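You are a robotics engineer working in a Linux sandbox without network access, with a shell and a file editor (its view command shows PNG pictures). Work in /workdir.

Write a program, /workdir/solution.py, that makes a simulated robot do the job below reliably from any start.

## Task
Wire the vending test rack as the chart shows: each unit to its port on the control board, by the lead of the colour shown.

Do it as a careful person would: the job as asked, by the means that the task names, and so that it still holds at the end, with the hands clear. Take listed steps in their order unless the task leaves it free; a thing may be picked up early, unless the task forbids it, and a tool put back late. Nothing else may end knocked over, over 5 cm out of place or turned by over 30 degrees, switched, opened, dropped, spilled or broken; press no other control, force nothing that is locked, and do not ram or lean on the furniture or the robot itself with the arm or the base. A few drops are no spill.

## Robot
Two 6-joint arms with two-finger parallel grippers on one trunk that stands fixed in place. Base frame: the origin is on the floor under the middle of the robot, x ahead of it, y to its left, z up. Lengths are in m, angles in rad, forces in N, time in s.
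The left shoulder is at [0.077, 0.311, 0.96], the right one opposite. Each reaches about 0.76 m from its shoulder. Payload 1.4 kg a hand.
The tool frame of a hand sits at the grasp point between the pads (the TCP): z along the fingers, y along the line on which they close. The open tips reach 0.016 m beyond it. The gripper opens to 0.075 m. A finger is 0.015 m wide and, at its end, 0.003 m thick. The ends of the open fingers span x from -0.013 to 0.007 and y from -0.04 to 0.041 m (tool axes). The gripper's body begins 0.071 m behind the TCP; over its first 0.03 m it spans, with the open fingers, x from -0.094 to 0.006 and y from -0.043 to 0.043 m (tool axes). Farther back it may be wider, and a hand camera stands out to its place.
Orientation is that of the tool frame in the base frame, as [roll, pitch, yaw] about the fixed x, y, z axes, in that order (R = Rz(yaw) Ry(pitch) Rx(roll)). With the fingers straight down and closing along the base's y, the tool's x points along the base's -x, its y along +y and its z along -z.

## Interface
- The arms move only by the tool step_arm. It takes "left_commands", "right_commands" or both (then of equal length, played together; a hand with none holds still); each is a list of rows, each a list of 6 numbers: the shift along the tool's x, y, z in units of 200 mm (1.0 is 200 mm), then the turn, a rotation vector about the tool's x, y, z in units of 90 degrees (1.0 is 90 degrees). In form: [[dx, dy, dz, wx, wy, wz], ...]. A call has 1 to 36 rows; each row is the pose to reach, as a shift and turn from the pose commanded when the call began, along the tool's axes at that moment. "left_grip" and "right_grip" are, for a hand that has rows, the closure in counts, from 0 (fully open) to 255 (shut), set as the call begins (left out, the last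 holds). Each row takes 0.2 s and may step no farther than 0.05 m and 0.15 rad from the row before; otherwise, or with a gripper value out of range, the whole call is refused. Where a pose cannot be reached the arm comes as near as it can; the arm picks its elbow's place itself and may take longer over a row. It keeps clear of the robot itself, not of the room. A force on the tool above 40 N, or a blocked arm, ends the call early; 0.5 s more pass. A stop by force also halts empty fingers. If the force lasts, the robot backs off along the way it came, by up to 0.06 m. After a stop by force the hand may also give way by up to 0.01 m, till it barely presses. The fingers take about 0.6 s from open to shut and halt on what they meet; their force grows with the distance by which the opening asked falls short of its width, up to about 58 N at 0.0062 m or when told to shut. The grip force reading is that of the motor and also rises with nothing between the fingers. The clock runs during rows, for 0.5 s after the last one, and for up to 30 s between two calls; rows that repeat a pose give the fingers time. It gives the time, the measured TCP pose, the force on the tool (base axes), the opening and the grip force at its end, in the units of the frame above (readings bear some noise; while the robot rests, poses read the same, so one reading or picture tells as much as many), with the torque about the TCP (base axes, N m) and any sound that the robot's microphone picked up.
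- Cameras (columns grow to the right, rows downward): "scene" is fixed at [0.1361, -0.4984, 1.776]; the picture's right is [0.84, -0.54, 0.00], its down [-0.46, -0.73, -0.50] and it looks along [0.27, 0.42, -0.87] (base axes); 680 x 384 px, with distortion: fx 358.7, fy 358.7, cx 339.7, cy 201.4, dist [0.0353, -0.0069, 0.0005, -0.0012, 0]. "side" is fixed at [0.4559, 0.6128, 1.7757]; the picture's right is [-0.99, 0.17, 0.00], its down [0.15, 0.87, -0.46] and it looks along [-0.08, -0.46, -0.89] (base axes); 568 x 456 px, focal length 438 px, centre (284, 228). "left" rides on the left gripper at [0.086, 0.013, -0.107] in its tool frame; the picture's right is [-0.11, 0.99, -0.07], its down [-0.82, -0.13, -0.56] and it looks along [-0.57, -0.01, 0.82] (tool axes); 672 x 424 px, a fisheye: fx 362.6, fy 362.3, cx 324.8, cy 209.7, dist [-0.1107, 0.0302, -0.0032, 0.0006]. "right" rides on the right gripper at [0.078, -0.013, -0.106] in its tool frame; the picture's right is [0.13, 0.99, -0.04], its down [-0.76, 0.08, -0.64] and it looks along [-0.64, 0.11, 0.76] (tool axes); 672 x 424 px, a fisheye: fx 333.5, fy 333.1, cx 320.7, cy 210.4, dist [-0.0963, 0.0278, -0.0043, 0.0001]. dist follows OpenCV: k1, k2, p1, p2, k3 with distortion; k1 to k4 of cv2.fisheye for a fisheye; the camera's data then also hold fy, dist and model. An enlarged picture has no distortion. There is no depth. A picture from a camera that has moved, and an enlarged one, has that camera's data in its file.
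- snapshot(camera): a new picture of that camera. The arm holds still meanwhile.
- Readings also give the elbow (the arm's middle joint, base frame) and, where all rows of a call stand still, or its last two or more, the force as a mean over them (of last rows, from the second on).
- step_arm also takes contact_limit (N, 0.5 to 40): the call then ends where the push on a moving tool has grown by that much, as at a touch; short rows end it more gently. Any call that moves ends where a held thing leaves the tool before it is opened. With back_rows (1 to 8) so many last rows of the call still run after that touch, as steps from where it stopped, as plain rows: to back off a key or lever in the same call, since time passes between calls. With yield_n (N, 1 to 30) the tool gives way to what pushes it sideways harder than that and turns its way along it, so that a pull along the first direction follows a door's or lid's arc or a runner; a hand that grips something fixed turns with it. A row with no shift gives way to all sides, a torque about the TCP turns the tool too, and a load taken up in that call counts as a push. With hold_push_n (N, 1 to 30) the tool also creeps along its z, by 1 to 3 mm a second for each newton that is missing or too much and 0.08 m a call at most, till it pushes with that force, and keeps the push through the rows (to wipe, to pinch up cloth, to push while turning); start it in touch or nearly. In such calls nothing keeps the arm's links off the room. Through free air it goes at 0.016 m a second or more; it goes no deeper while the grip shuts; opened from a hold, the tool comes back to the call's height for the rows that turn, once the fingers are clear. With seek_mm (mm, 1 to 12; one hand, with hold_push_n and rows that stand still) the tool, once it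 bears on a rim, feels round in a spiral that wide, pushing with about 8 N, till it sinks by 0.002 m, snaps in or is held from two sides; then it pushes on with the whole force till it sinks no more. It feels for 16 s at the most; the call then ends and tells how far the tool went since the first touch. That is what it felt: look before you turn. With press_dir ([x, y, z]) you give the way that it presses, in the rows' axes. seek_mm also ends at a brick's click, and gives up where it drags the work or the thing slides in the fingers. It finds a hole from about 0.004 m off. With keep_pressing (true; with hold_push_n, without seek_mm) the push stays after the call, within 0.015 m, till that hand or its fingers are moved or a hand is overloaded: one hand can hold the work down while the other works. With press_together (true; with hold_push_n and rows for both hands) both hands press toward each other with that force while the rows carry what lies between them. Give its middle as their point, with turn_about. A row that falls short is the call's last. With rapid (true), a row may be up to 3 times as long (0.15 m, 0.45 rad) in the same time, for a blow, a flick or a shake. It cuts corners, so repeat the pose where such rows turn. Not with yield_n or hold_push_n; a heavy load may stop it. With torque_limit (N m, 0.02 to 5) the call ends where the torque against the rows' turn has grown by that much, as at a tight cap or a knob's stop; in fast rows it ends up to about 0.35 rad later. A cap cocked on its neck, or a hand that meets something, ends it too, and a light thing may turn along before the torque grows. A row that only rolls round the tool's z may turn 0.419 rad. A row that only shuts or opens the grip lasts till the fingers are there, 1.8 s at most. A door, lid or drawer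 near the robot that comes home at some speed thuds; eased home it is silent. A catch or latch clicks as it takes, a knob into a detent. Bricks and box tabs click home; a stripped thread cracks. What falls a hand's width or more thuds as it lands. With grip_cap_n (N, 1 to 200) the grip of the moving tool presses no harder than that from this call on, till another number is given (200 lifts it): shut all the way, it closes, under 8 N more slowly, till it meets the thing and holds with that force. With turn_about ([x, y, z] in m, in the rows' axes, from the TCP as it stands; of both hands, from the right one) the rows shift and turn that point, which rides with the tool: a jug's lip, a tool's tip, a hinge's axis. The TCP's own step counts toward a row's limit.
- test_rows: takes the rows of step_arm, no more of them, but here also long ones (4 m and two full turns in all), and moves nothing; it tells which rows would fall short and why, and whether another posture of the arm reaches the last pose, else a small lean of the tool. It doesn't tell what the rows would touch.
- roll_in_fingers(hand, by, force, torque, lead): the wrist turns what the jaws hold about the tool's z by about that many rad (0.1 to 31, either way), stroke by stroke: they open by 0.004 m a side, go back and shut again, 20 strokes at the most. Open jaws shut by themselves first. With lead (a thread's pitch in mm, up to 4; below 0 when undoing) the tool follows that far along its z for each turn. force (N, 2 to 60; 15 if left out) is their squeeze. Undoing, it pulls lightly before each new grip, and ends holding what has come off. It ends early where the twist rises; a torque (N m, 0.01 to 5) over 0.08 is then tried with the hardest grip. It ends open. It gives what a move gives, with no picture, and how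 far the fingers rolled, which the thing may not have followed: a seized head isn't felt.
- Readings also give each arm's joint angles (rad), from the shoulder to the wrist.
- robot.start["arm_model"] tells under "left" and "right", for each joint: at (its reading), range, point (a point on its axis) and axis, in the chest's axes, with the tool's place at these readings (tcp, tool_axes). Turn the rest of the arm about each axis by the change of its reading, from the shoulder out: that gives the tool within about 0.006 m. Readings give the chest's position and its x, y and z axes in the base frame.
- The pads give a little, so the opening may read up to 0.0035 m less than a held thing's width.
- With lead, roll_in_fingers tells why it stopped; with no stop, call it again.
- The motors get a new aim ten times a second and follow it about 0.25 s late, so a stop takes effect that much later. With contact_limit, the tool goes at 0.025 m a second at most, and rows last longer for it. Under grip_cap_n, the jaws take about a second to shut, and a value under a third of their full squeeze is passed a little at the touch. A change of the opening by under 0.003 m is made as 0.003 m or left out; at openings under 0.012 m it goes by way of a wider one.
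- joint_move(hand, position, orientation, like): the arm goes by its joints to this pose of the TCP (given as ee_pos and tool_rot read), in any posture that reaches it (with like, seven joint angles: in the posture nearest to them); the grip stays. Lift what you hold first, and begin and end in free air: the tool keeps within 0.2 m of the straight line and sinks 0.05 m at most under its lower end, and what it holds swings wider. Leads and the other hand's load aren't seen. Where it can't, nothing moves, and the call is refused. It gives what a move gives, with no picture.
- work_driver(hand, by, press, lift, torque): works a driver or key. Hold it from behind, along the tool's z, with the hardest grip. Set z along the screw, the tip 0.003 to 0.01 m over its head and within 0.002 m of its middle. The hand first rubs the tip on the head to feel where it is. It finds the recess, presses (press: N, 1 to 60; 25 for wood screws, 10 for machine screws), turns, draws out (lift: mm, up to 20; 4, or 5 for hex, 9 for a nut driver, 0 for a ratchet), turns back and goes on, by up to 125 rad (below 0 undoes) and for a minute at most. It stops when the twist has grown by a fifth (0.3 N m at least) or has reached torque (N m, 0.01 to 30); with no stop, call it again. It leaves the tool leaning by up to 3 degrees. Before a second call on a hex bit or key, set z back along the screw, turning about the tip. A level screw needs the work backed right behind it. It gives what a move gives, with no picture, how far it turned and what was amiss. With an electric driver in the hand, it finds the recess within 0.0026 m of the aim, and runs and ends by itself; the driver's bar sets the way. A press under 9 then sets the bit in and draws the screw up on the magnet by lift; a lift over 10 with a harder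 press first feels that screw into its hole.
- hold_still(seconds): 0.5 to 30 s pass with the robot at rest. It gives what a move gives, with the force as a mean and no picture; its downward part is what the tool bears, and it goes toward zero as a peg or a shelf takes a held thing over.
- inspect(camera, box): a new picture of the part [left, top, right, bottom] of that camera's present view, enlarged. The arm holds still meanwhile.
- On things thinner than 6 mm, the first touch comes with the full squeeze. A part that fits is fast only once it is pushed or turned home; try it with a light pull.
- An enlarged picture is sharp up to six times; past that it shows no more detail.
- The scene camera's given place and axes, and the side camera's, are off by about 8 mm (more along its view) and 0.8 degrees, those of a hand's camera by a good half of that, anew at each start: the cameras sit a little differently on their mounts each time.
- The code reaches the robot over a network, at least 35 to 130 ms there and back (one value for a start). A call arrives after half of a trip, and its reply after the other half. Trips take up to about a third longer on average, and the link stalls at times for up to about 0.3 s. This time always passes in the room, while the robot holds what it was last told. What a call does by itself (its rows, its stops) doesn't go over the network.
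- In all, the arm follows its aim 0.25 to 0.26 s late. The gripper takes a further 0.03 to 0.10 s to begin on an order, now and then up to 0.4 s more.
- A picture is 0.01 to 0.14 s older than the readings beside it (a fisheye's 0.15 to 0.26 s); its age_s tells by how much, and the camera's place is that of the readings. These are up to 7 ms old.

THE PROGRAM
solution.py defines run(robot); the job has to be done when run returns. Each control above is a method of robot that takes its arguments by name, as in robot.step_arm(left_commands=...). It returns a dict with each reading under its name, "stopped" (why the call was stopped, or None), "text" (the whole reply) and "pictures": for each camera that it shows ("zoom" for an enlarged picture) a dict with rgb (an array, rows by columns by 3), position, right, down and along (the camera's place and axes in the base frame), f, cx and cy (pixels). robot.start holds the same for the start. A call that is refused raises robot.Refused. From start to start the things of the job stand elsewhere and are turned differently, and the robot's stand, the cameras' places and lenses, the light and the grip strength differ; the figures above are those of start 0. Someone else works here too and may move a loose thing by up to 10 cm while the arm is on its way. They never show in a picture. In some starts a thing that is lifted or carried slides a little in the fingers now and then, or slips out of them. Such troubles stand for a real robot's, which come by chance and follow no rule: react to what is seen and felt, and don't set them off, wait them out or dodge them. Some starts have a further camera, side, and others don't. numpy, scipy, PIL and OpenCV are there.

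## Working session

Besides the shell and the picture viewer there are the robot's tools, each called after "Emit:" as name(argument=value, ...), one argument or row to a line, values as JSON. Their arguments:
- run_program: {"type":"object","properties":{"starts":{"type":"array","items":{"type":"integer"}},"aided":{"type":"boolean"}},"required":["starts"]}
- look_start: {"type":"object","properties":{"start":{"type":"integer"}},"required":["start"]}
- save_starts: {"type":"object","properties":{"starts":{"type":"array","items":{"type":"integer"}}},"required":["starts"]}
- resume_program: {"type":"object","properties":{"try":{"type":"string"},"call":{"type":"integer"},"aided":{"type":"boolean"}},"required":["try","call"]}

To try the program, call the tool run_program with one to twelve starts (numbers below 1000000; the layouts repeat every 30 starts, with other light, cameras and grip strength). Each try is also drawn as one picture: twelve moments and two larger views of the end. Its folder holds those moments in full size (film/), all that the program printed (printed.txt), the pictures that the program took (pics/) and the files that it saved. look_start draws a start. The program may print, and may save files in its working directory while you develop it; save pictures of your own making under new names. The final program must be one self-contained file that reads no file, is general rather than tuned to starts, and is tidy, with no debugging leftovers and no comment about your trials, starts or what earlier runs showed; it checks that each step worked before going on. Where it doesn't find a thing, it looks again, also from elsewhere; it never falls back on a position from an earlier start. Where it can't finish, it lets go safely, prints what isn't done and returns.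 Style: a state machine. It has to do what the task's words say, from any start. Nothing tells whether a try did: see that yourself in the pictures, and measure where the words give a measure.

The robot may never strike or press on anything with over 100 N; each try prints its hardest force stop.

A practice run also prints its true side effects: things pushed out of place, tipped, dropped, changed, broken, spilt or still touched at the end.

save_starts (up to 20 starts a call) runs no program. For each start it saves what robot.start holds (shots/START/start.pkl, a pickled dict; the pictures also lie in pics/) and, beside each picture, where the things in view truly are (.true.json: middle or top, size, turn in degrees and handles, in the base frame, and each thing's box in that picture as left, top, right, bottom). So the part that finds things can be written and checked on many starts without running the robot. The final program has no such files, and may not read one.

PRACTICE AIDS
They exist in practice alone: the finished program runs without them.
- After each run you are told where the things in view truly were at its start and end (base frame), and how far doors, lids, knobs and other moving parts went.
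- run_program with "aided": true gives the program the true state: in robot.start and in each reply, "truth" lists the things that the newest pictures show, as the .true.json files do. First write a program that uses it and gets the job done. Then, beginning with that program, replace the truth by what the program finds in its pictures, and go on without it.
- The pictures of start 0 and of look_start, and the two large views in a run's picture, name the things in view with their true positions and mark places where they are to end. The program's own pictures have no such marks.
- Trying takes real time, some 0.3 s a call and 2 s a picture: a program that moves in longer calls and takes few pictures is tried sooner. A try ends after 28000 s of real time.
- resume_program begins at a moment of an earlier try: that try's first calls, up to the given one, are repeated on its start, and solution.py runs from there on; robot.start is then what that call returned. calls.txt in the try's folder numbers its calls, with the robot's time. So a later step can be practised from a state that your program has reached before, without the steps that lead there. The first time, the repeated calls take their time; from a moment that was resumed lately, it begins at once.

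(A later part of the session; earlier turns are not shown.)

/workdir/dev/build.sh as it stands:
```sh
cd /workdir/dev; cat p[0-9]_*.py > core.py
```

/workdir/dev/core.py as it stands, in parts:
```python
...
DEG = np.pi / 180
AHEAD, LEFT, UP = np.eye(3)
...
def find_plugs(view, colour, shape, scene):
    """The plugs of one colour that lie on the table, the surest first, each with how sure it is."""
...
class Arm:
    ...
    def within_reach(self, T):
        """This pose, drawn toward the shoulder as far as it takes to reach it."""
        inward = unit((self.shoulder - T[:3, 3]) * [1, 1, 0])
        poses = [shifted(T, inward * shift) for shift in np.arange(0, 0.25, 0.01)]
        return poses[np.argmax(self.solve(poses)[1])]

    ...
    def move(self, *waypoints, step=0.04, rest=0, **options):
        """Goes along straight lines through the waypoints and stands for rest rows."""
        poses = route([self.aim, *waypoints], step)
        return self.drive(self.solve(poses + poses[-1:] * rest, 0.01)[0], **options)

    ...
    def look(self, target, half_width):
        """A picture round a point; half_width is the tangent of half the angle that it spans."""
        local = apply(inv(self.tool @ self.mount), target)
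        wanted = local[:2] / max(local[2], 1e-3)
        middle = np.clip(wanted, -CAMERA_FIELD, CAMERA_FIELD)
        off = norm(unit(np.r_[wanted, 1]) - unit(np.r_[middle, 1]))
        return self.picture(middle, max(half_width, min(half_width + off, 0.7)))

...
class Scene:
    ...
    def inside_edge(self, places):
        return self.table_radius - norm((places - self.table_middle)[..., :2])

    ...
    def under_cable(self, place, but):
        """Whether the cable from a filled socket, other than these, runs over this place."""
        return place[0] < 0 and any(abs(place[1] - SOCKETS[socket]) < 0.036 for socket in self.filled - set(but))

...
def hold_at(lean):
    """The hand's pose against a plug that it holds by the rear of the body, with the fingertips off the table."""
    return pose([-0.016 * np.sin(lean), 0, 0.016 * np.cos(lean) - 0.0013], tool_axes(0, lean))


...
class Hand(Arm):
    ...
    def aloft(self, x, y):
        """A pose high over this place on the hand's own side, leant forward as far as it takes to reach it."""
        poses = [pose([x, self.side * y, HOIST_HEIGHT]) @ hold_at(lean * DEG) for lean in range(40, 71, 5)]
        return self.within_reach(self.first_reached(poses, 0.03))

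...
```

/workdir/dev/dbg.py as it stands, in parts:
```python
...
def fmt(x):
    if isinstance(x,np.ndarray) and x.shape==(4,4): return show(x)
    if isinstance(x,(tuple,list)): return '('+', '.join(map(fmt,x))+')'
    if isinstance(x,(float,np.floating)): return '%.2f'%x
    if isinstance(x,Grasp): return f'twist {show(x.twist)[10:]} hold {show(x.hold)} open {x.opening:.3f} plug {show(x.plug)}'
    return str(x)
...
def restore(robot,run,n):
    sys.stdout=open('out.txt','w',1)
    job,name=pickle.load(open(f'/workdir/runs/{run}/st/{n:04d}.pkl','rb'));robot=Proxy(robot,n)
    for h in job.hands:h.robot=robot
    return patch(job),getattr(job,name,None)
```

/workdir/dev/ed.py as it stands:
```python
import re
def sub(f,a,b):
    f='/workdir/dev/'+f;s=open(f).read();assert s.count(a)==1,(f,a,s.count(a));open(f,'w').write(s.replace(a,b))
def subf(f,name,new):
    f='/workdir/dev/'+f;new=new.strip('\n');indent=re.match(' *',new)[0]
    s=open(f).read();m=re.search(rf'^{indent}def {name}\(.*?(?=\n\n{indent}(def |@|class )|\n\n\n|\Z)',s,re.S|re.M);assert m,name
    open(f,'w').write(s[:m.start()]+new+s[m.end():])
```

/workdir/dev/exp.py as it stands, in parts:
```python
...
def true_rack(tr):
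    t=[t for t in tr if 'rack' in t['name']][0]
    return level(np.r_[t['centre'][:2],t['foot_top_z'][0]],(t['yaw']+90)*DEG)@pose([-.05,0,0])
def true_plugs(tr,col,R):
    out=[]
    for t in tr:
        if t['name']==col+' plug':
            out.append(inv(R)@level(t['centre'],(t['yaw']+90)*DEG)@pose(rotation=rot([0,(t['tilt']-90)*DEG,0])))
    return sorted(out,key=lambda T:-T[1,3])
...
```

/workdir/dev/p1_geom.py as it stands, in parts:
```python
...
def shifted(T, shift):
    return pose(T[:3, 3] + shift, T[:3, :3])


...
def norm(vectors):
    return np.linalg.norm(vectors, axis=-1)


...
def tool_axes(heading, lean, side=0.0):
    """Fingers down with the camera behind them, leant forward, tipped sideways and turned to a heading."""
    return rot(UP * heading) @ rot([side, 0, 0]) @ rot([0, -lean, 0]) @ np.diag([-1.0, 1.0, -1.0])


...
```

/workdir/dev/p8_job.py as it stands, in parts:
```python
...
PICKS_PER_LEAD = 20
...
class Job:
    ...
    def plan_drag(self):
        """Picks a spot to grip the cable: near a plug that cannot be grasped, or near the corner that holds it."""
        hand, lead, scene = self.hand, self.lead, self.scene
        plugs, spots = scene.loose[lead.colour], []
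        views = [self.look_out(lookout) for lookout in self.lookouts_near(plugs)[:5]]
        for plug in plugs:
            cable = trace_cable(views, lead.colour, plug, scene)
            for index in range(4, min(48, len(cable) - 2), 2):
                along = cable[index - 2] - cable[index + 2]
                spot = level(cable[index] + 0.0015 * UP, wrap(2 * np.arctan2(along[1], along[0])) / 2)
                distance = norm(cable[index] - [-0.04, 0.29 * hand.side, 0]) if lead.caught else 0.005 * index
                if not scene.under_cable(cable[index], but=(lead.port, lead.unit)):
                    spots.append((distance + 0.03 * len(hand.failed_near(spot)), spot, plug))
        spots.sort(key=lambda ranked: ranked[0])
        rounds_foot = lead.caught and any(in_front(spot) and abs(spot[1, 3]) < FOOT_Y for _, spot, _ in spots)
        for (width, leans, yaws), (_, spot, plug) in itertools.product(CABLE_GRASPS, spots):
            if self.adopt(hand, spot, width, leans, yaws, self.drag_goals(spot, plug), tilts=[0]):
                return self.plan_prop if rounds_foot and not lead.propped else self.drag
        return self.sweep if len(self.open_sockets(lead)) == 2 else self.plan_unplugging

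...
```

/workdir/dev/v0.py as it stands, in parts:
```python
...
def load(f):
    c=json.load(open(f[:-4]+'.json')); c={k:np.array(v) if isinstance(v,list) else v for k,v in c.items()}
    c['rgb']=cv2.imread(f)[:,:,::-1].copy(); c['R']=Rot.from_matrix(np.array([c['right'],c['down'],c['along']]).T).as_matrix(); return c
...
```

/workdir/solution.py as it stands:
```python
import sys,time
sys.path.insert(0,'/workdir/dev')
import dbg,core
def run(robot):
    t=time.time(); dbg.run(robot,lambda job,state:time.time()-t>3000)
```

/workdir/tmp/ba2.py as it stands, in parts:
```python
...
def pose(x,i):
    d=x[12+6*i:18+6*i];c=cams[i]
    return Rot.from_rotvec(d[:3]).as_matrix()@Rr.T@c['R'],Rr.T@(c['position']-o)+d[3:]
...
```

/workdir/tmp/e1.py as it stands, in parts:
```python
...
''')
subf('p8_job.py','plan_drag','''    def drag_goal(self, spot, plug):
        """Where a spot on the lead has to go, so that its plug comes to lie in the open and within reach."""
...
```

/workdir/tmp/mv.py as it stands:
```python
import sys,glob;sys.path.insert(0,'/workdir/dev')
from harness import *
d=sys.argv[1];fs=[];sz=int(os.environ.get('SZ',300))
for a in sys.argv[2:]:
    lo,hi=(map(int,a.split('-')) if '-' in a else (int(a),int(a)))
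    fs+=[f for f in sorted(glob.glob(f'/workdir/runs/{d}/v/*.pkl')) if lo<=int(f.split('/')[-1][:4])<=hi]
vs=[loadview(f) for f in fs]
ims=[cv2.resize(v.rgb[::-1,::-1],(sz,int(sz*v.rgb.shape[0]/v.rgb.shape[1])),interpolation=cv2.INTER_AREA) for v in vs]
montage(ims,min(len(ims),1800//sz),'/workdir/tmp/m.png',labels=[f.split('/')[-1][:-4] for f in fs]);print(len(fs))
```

View /workdir/tmp/m.png

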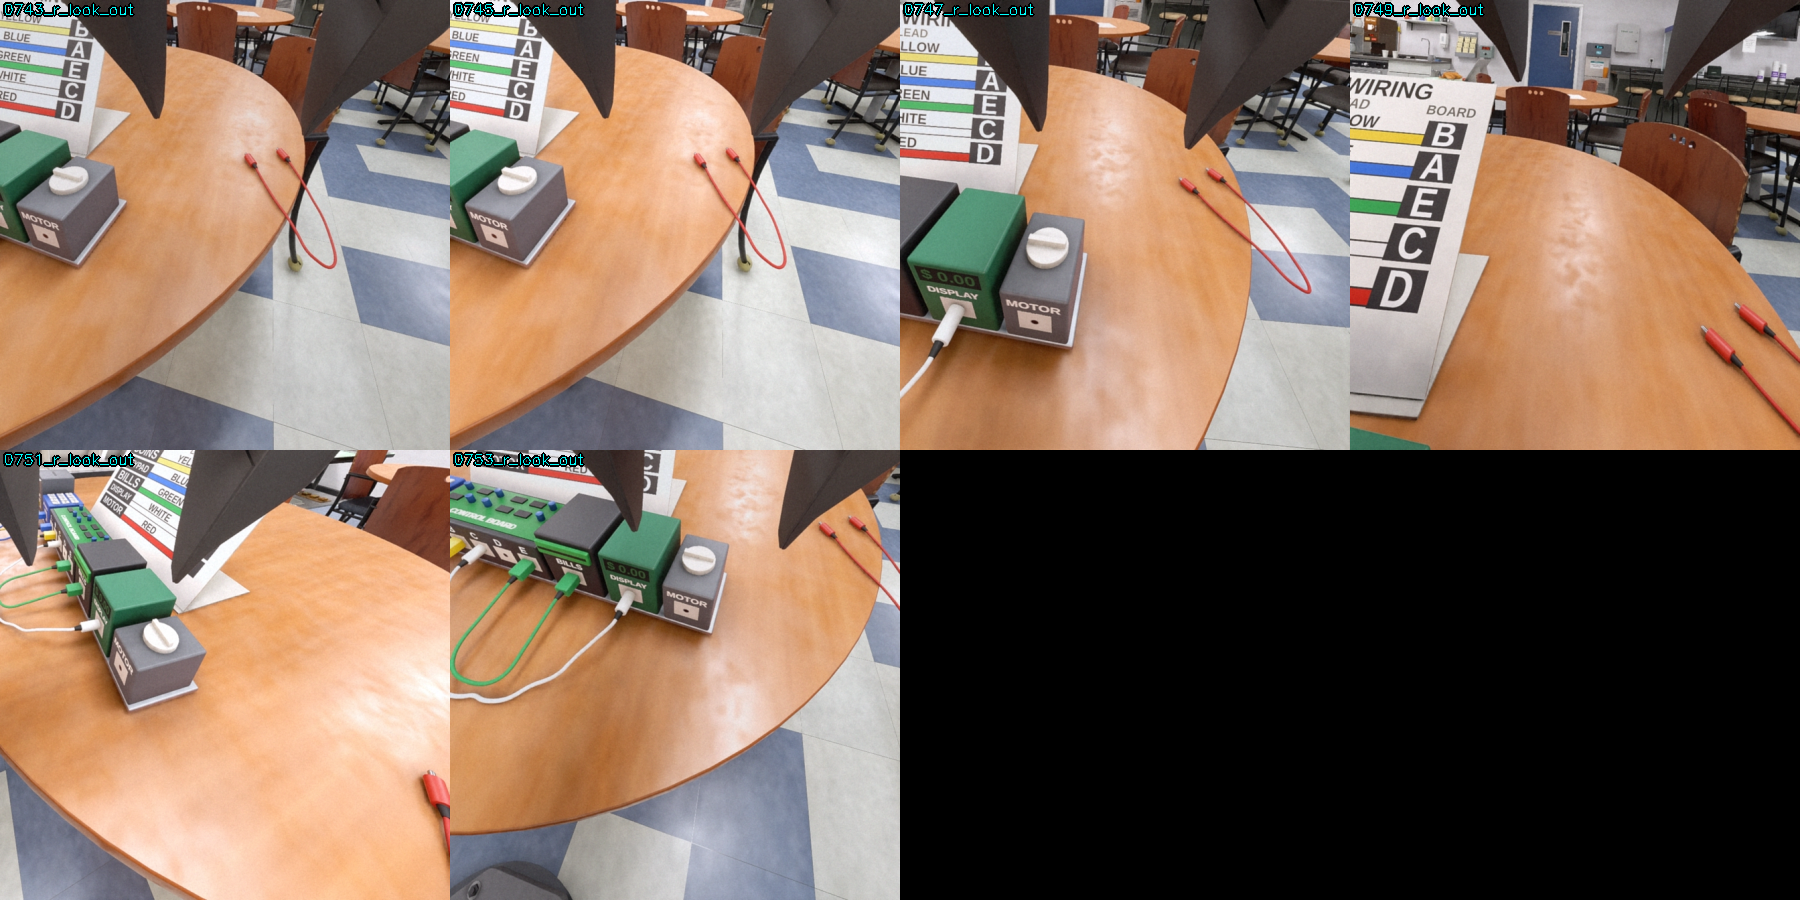

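```bash
cd /workdir && cat > tmp/de.py <<'E'
import sys,glob;sys.path.insert(0,'/workdir/dev')
from harness import *
from core import *
for d in sorted(sum([glob.glob(f'/workdir/runs/{p}*') for p in sys.argv[1:]],[])):
    o=[]
    for s in sorted(glob.glob(d+'/st/*.pkl')):
        job,name=pickle.load(open(s,'rb'))
        if name in('set_aside',) : o.append(f'{s[-8:-4]}{job.lead.colour[0]} edge {job.scene.inside_edge(job.grasp.plug[:3,3])*1e3:.0f} w {job.hand.width*1e3:.1f} f{len(job.hand.failed_grasps)}')
    print(d[14:],o[:9])
E
python3 tmp/de.py 076; grep -n " LAND " runs/076_*/out.txt | cut -c1-90
```

```text
076_start1 ['0353w edge 176 w 0.0 f1', '0441w edge 103 w 0.0 f2', '0500w edge 118 w 1.9 f2', '0767r edge -29 w 0.0 f3', '0798r edge -29 w 0.0 f4', '0829r edge -27 w 0.0 f5', '0860r edge -28 w 0.0 f6', '0891r edge -30 w 0.0 f7', '0924r edge -32 w 0.0 f8']
076_start362 ['0221y edge 199 w 1.4 f0']
076_start38 ['0219y edge 193 w 1.6 f0', '0407w edge 225 w 1.3 f0', '0515w edge 84 w 1.3 f0', '0622r edge 79 w 0.8 f1']
076_start68 ['0223y edge 199 w 0.0 f1', '0429w edge 219 w 0.4 f1', '0612r edge 73 w 0.0 f2']
runs/076_start1/out.txt:171:[238] t=256 rt=382 LAND yellow None 
runs/076_start1/out.txt:174:[243] t=266 rt=402 LAND yellow None 
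runs/076_start1/out.txt:396:[654] t=753 rt=1556 LAND white None 
runs/076_start362/out.txt:171:[252] t=280 rt=412 LAND yellow B 
runs/076_start362/out.txt:241:[344] t=384 rt=653 LAND white C 
runs/076_start362/out.txt:312:[439] t=486 rt=908 LAND red D 
runs/076_start38/out.txt:197:[292] t=350 rt=550 LAND yellow None 
runs/076_start38/out.txt:327:[476] t=580 rt=1086 LAND white None 
runs/076_start38/out.txt:443:[653] t=816 rt=1489 LAND red D 
runs/076_start68/out.txt:201:[297] t=330 rt=513 LAND yellow None 
runs/076_start68/out.txt:366:[499] t=559 rt=1061 LAND white None 
runs/076_start68/out.txt:469:[644] t=722 rt=1396 LAND red D 
```

```bash
cd /workdir/dev && python3 - <<'E'
from ed import sub, subf
f='p8_job.py'
sub(f,'''                if not scene.under_cable(cable[index], but=(lead.port, lead.unit)):
''','''                droops = scene.inside_edge(cable[index]) < 0 and lead.picks < PICKS_PER_LEAD / 2
                if not droops and not scene.under_cable(cable[index], but=(lead.port, lead.unit)):
''')
E
cd .. && sh dev/build.sh
cat > dev/stub_land.py <<'E'
import sys,glob
sys.path.insert(0,'/workdir/dev')
import dbg,core,numpy as np
from dbg import *
def run(robot):
    run_,n=min([('076_start1',238,256),('076_start38',292,350),('076_start68',297,330),('076_start68',499,559)],key=lambda c:abs(c[2]-robot.start['clock']))[:2]
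    job,state=dbg.restore(robot,run_,n);hand=job.hand;R=hand.robot;lead=job.lead
    def tr(tag,find=False):
        v=hand.look(np.array([-.075,hand.side*.25,0]),.7)
        print(tag,fmt([p for p in true_plugs(R.truth,lead.colour,true_rack([R.rack])) if norm((p-hand.held)[:3,3])>.02]),fmt(find_plugs(v,lead.colour,lead.shape,job.scene)[:2]) if find else '')
    x,y=-.02,.28*hand.side
    for z,lean,yy in((.14,8,.30),(.10,15,.31),(.17,8,.29)):
        hand.move(hand.aloft(x,abs(y)),step=.02,rest=5)
        hand.move(hand.within_reach(pose([x-.035,y,.24])@hold_at(40*DEG)),step=.012)
        low=hand.within_reach(pose([-.07,yy*hand.side,z])@hold_at(40*DEG))
        hand.move(low,step=.02,rest=1);tr(f'{z} level')
        hand.move(hand.within_reach(pose(low[:3,3],tool_axes(0,lean*DEG))),rest=1);tr(f'{z} lean {lean}',True)
        hand.move(low)
        hand.move(shifted(job.goal,.03*UP)@hand.hold,step=.02,rest=1);tr('final')
E
cp dev/stub_land.py solution.py
```

```text
(no output)
```

Emit:
resume_program(
  try="076_start1",
  call=238,
  aided=true,
)

```text
start 1: the program ran to its end; ended at 306 s after 27 calls; force stops 0; side effects: vr yellow lead a is still touched; picture: runs/077_start1/film.png
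truly, at the start (base frame, m): yellow lead middle [0.605, 0.386, 0.741]; yellow plug middle [0.684, 0.422, 0.745], turned -64.0 degrees; yellow plug middle [0.714, 0.359, 0.745], turned -64.0 degrees; blue lead middle [0.413, 0.141, 0.741]; blue plug middle [0.488, 0.188, 0.745], turned -82.0 degrees; blue plug middle [0.498, 0.118, 0.745], turned -82.0 degrees; green lead middle [0.427, -0.077, 0.741]; green plug middle [0.505, -0.036, 0.745], turned -85.0 degrees; green plug middle [0.511, -0.105, 0.745], turned -85.0 degrees; white lead middle [0.681, -0.253, 0.741]; white plug middle [0.785, -0.208, 0.745], turned -85.0 degrees; white plug middle [0.791, -0.278, 0.745], turned -85.0 degrees; red lead middle [0.76, -0.512, 0.731]; red plug middle [0.835, -0.422, 0.745], turned -55.0 degrees; red plug middle [0.876, -0.479, 0.745], turned -55.0 degrees
truly, at the end (base frame, m): yellow lead middle [0.401, 0.333, 0.747]; yellow plug middle [0.488, 0.356, 0.775], turned -75.0 degrees; yellow plug middle [0.497, 0.28, 0.745], turned -72.0 degrees; blue lead middle [0.468, 0.185, 0.773]; blue plug middle [0.547, 0.223, 0.783], turned -88.0 degrees; blue plug middle [0.548, 0.153, 0.783], turned -88.0 degrees; green lead middle [0.475, -0.048, 0.774]; green plug middle [0.554, -0.011, 0.784], turned -88.0 degrees; green plug middle [0.556, -0.081, 0.784], turned -88.0 degrees; white lead middle [0.681, -0.253, 0.741]; white plug middle [0.785, -0.208, 0.746], turned -85.0 degrees; white plug middle [0.791, -0.278, 0.746], turned -85.0 degrees; red lead middle [0.76, -0.512, 0.731]; red plug middle [0.835, -0.422, 0.745], turned -55.0 degrees; red plug middle [0.876, -0.479, 0.745], turned -55.0 degrees; vending test rack middle [0.614, 0.048, 0.801], turned -88.0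 degrees
```

Emit:
resume_program(
  try="076_start38",
  call=292,
  aided=true,
)

```text
start 38: the program ran to its end; ended at 402 s after 27 calls; force stops 0; side effects: vr yellow lead a is still touched; picture: runs/078_start38/film.png
truly, at the start (base frame, m): yellow lead middle [0.696, 0.332, 0.736]; yellow plug middle [0.804, 0.328, 0.74], turned -111.0 degrees; yellow plug middle [0.779, 0.263, 0.74], turned -111.0 degrees; blue lead middle [0.425, 0.111, 0.736]; blue plug middle [0.507, 0.145, 0.74], turned -91.0 degrees; blue plug middle [0.506, 0.075, 0.74], turned -91.0 degrees; green lead middle [0.427, -0.12, 0.736]; green plug middle [0.509, -0.086, 0.74], turned -91.0 degrees; green plug middle [0.508, -0.156, 0.74], turned -91.0 degrees; white lead middle [0.683, -0.268, 0.736]; white plug middle [0.789, -0.227, 0.74], turned -87.0 degrees; white plug middle [0.793, -0.297, 0.74], turned -87.0 degrees; red lead middle [0.645, -0.521, 0.733]; red plug middle [0.748, -0.458, 0.74], turned -75.0 degrees; red plug middle [0.766, -0.526, 0.74], turned -75.0 degrees
truly, at the end (base frame, m): yellow lead middle [0.419, 0.256, 0.739]; yellow plug middle [0.489, 0.333, 0.769], turned -78.0 degrees; yellow plug middle [0.533, 0.232, 0.74], turned -73.0 degrees; blue lead middle [0.464, 0.163, 0.767]; blue plug middle [0.546, 0.196, 0.778], turned -91.0 degrees; blue plug middle [0.544, 0.126, 0.778], turned -91.0 degrees; green lead middle [0.459, -0.071, 0.767]; green plug middle [0.541, -0.038, 0.778], turned -92.0 degrees; green plug middle [0.538, -0.108, 0.778], turned -91.0 degrees; white lead middle [0.683, -0.268, 0.736]; white plug middle [0.789, -0.227, 0.74], turned -87.0 degrees; white plug middle [0.793, -0.297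, 0.74], turned -87.0 degrees; red lead middle [0.645, -0.521, 0.733]; red plug middle [0.748, -0.458, 0.74], turned -75.0 degrees; red plug middle [0.766, -0.526, 0.74], turned -75.0 degrees; vending test rack middle [0.603, 0.018, 0.796], turned -91.0 degrees
```

```bash
cd /workdir; sed -E 's/ +/ /g;s/rpy//g' runs/077*/out.txt runs/078*/out.txt; python3 tmp/mv.py 077_start1 0-999; cp tmp/m.png tmp/a.png; python3 tmp/mv.py 078_start38 0-999; python3 -c "
import cv2,numpy as np
cv2.imwrite('/workdir/tmp/m.png',np.vstack([cv2.imread('/workdir/tmp/a.png'),cv2.imread('/workdir/tmp/m.png')]))"
```

```text
0.14 level ([-113.9 290.9 9. ] [ 0. 0. -9.]) 
0.14 lean 8 ([-113.9 290.9 9. ] [ 0. 0. -51.]) (([-117.2 291.1 8.4] [91.3 2.4 -7.1], 0.99))
final ([-50.8 237.7 7. ] [ 0. 0. 17.]) 
0.1 level ([-117. 290. 10.] [ 0. 0. -5.]) 
0.1 lean 15 ([-113.1 286.9 10. ] [ 0. 0. -2.]) (([-117.5 287.5 9.4] [89.4 2.1 -2. ], 0.99))
final ([-61.3 223. 7. ] [0. 0. 9.]) 
0.17 level ([-110.3 281.8 9. ] [ 0. 0. -83.]) 
0.17 lean 8 ([-110.3 281.8 10. ] [ 0. 0. -102.]) (([-113.8 283.4 8.2] [ 91. 2.8 -11.5], 0.98))
final ([-58.8 235.9 7. ] [ 0. 0. 16.]) 
0.14 level ([-23.9 222.7 7. ] [ 0. 0. 18.]) 
0.14 lean 8 ([-23.9 221.7 7. ] [ 0. 0. 16.]) (([-26.8 222.1 9.8] [ 0.9 3.5 14.1], 0.94))
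final ([-23.9 221.7 7. ] [ 0. 0. 16.]) 
0.1 level ([-23.6 205.7 7. ] [0. 0. 7.]) 
0.1 lean 15 ([-23.6 205.7 7. ] [0. 0. 7.]) (([-26.5 206. 9.2] [0.1 0. 7.7], 0.87))
final ([-23.6 205.7 7. ] [0. 0. 7.]) 
0.17 level ([-68. 229. 9.] [ 0. 0. 26.]) 
0.17 lean 8 ([-62. 226.1 9. ] [ 0. 0. -6.]) (([-62.8 225.5 8.2] [91.8 2.8 12.2], 0.96))
final ([-23.7 212.7 7. ] [ 0. 0. 18.]) 
9
9
```

View /workdir/tmp/m.png

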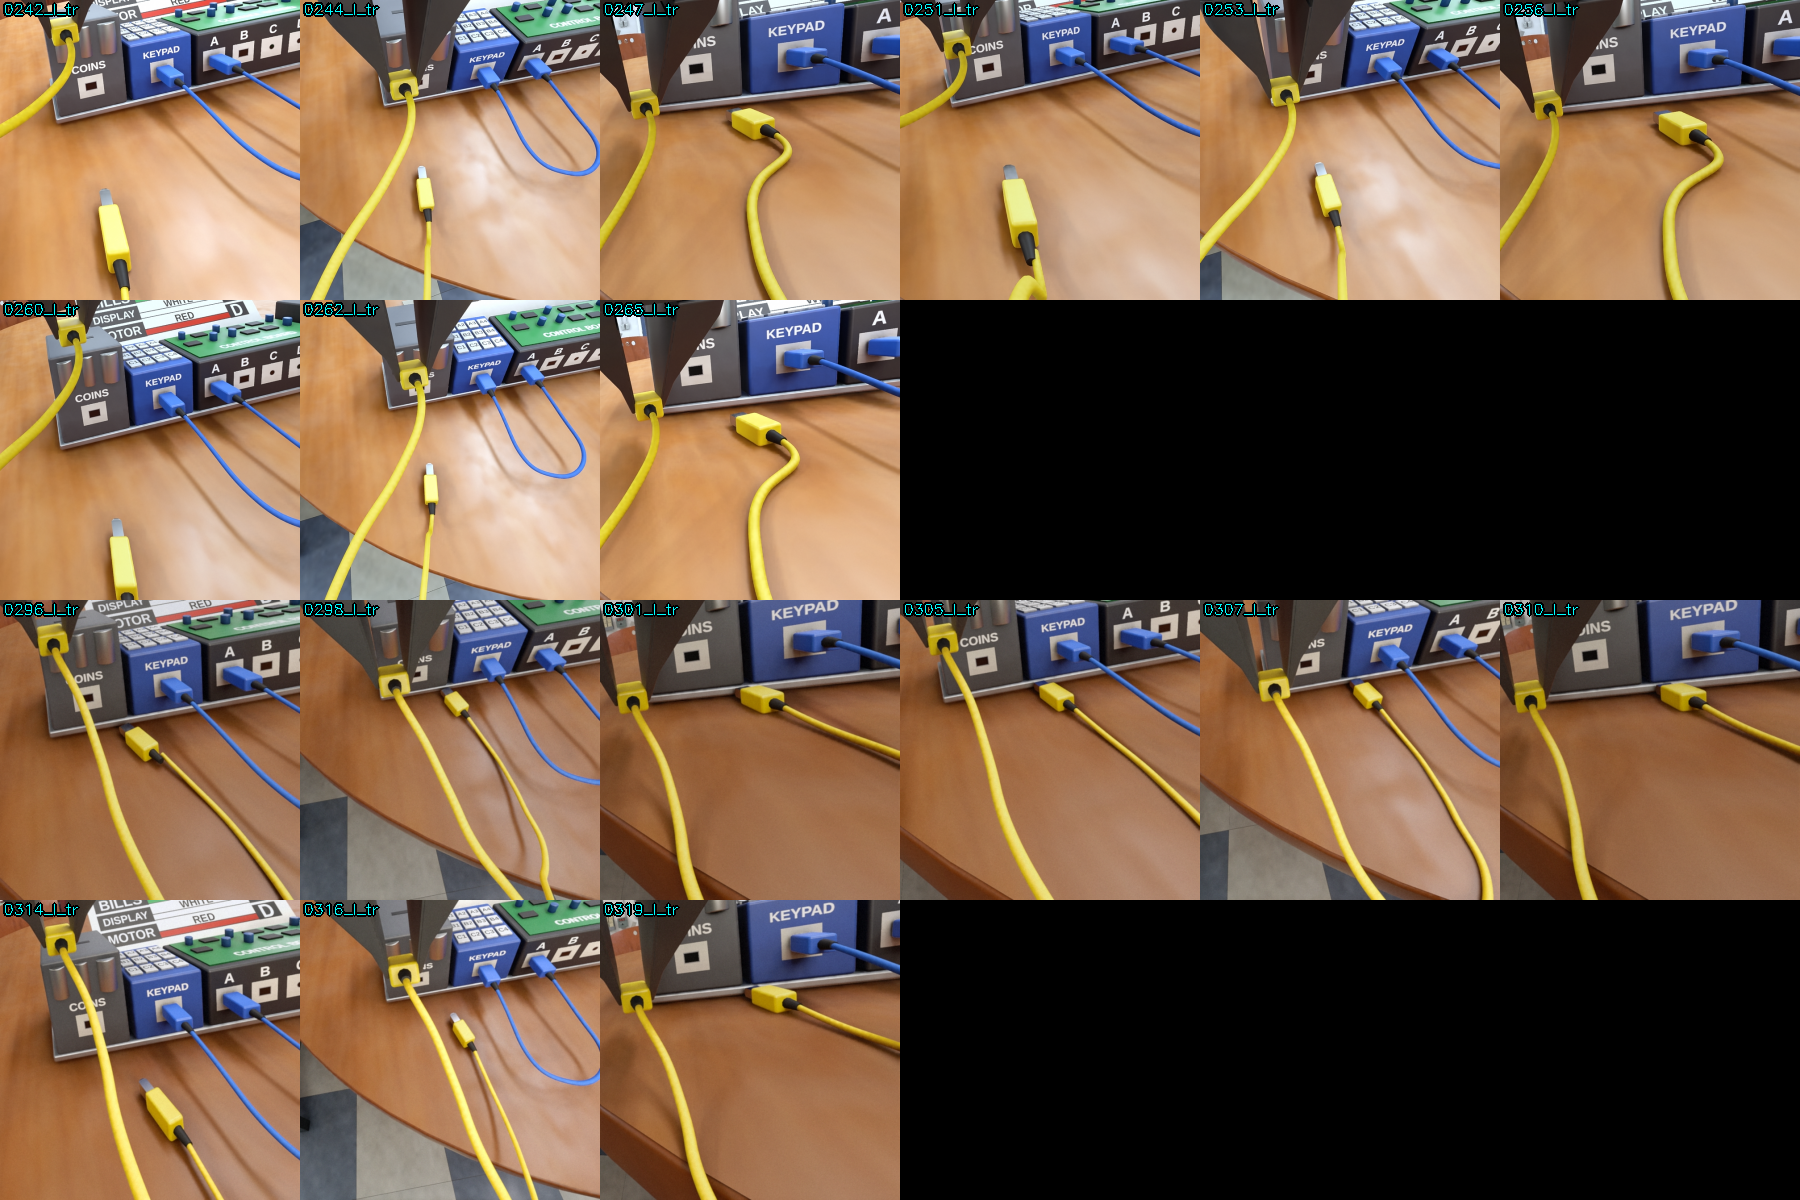

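```bash
cd /workdir && ls dev runs && wc -l dev/p*.py dev/core.py
```

```text
dev:
__pycache__
build.sh
core.py
core_075.py
dbg.py
ed.py
exp.py
exp2.py
exp3.py
exp4.py
exp5.py
exp6.py
exp7.py
exp8.py
exp9.py
harness.py
lib0.py
p1_geom.py
p2_rack.py
p3_chart.py
p4_plug.py
p5_arm.py
p6_scene.py
p7_hand.py
p8_job.py
stub_full.py
stub_land.py
surv.py
v0.py

runs:
003_start5
004_start5
005_start5
006_start0
007_start0
007_start1
007_start2
008_start2
008_start3
008_start4
009_start0
009_start1
009_start11
009_start12
009_start14
009_start15
009_start2
009_start22
009_start4
009_start6
009_start8
009_start9
010_start3
010_start5
011_start5
012_start5
013_start5
014_start11
014_start31
014_start6
014_start8
015_start8
016_start8
017_start8
018_start6
019_start8
020_start6
021_start6
022_start17
022_start2
022_start4
022_start7
023_start0
023_start1
023_start11
023_start12
023_start19
023_start2
023_start29
023_start3
023_start5
023_start6
023_start8
023_start9
024_start8
025_start10
025_start11
025_start14
025_start15
025_start21
025_start26
025_start27
025_start29
025_start3
025_start8
025_start9
026_start1
026_start21
026_start29
027_start0
027_start1
027_start15
027_start29
027_start3
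027_start8
028_start13
028_start16
028_start18
028_start20
028_start22
028_start23
028_start24
028_start25
028_start28
028_start3
028_start6
028_start8
029_start3
030_start11
030_start13
030_start3
030_start6
031_start3
031_start36
031_start43
031_start6
035_start3
035_start38
035_start6
035_start70
036_start38
036_start6
036_start70
037_start6
038_start2
038_start5
039_start30
039_start31
039_start33
039_start34
039_start37
039_start39
039_start40
039_start41
039_start43
039_start44
039_start45
039_start47
040_start62
040_start66
040_start68
040_start72
040_start76
040_start78
040_start79
040_start80
040_start81
040_start86
040_start87
040_start89
041_start1
041_start30
041_start36
041_start38
041_start50
041_start59
041_start66
041_start68
041_start80
041_start83
041_start86
041_start89
042_start1
042_start13
042_start3
042_start36
042_start38
042_start66
042_start70
042_start89
043_start1
043_start13
043_start66
043_start89
044_start13
044_start66
044_start89
045_start13
045_start66
045_start89
046_start13
046_start66
046_start89
047_start13
047_start36
047_start66
047_start96
048_start300
048_start301
048_start302
048_start303
048_start304
048_start305
048_start306
048_start307
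048_start308
048_start309
048_start310
048_start311
049_start311
050_start311
051_start311
052_start311
053_start311
054_start309
055_start312
055_start313
055_start314
055_start315
055_start316
055_start317
055_start318
055_start319
055_start320
055_start321
055_start322
055_start323
056_start324
056_start325
056_start326
056_start327
056_start328
056_start329
056_start330
056_start331
056_start332
056_start333
056_start334
056_start335
057_start325
058_start337
058_start338
058_start339
058_start340
058_start341
058_start342
058_start343
058_start344
058_start345
058_start346
058_start347
058_start348
059_start349
059_start350
059_start351
059_start352
059_start353
059_start354
059_start355
059_start356
059_start357
059_start358
059_start359
059_start360
060_start359
061_start306
061_start96
062_start306
063_start306
063_start329
063_start359
063_start96
064_start306
064_start359
064_start66
064_start89
065_start1
065_start306
065_start325
065_start329
065_start359
065_start36
065_start38
065_start6
065_start66
065_start68
065_start89
065_start96
066_start1
066_start100
066_start126
066_start306
066_start38
066_start6
066_start66
066_start68
066_start70
066_start98
067_start1
067_start126
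067_start29
067_start306
067_start38
067_start6
067_start66
067_start68
067_start70
067_start8
067_start89
067_start98
068_start38
069_start361
069_start362
069_start363
069_start364
069_start365
069_start366
069_start367
069_start368
069_start369
069_start370
069_start371
069_start372
070_start366
071_start366
072_start362
072_start364
072_start365
072_start366
072_start368
072_start38
072_start6
072_start66
072_start68
072_start98
073_start373
073_start374
073_start375
073_start376
073_start377
073_start378
073_start379
073_start380
073_start381
073_start382
073_start383
073_start384
074_start112
074_start22
074_start382
074_start383
074_start52
074_start82
075_start1
075_start112
075_start29
075_start350
075_start362
075_start38
075_start382
075_start52
076_start1
076_start362
076_start38
076_start68
077_start1
078_start38
   174 dev/p1_geom.py
   147 dev/p2_rack.py
    98 dev/p3_chart.py
   245 dev/p4_plug.py
   268 dev/p5_arm.py
    88 dev/p6_scene.py
   259 dev/p7_hand.py
   653 dev/p8_job.py
  1932 dev/core.py
  3864 total
```

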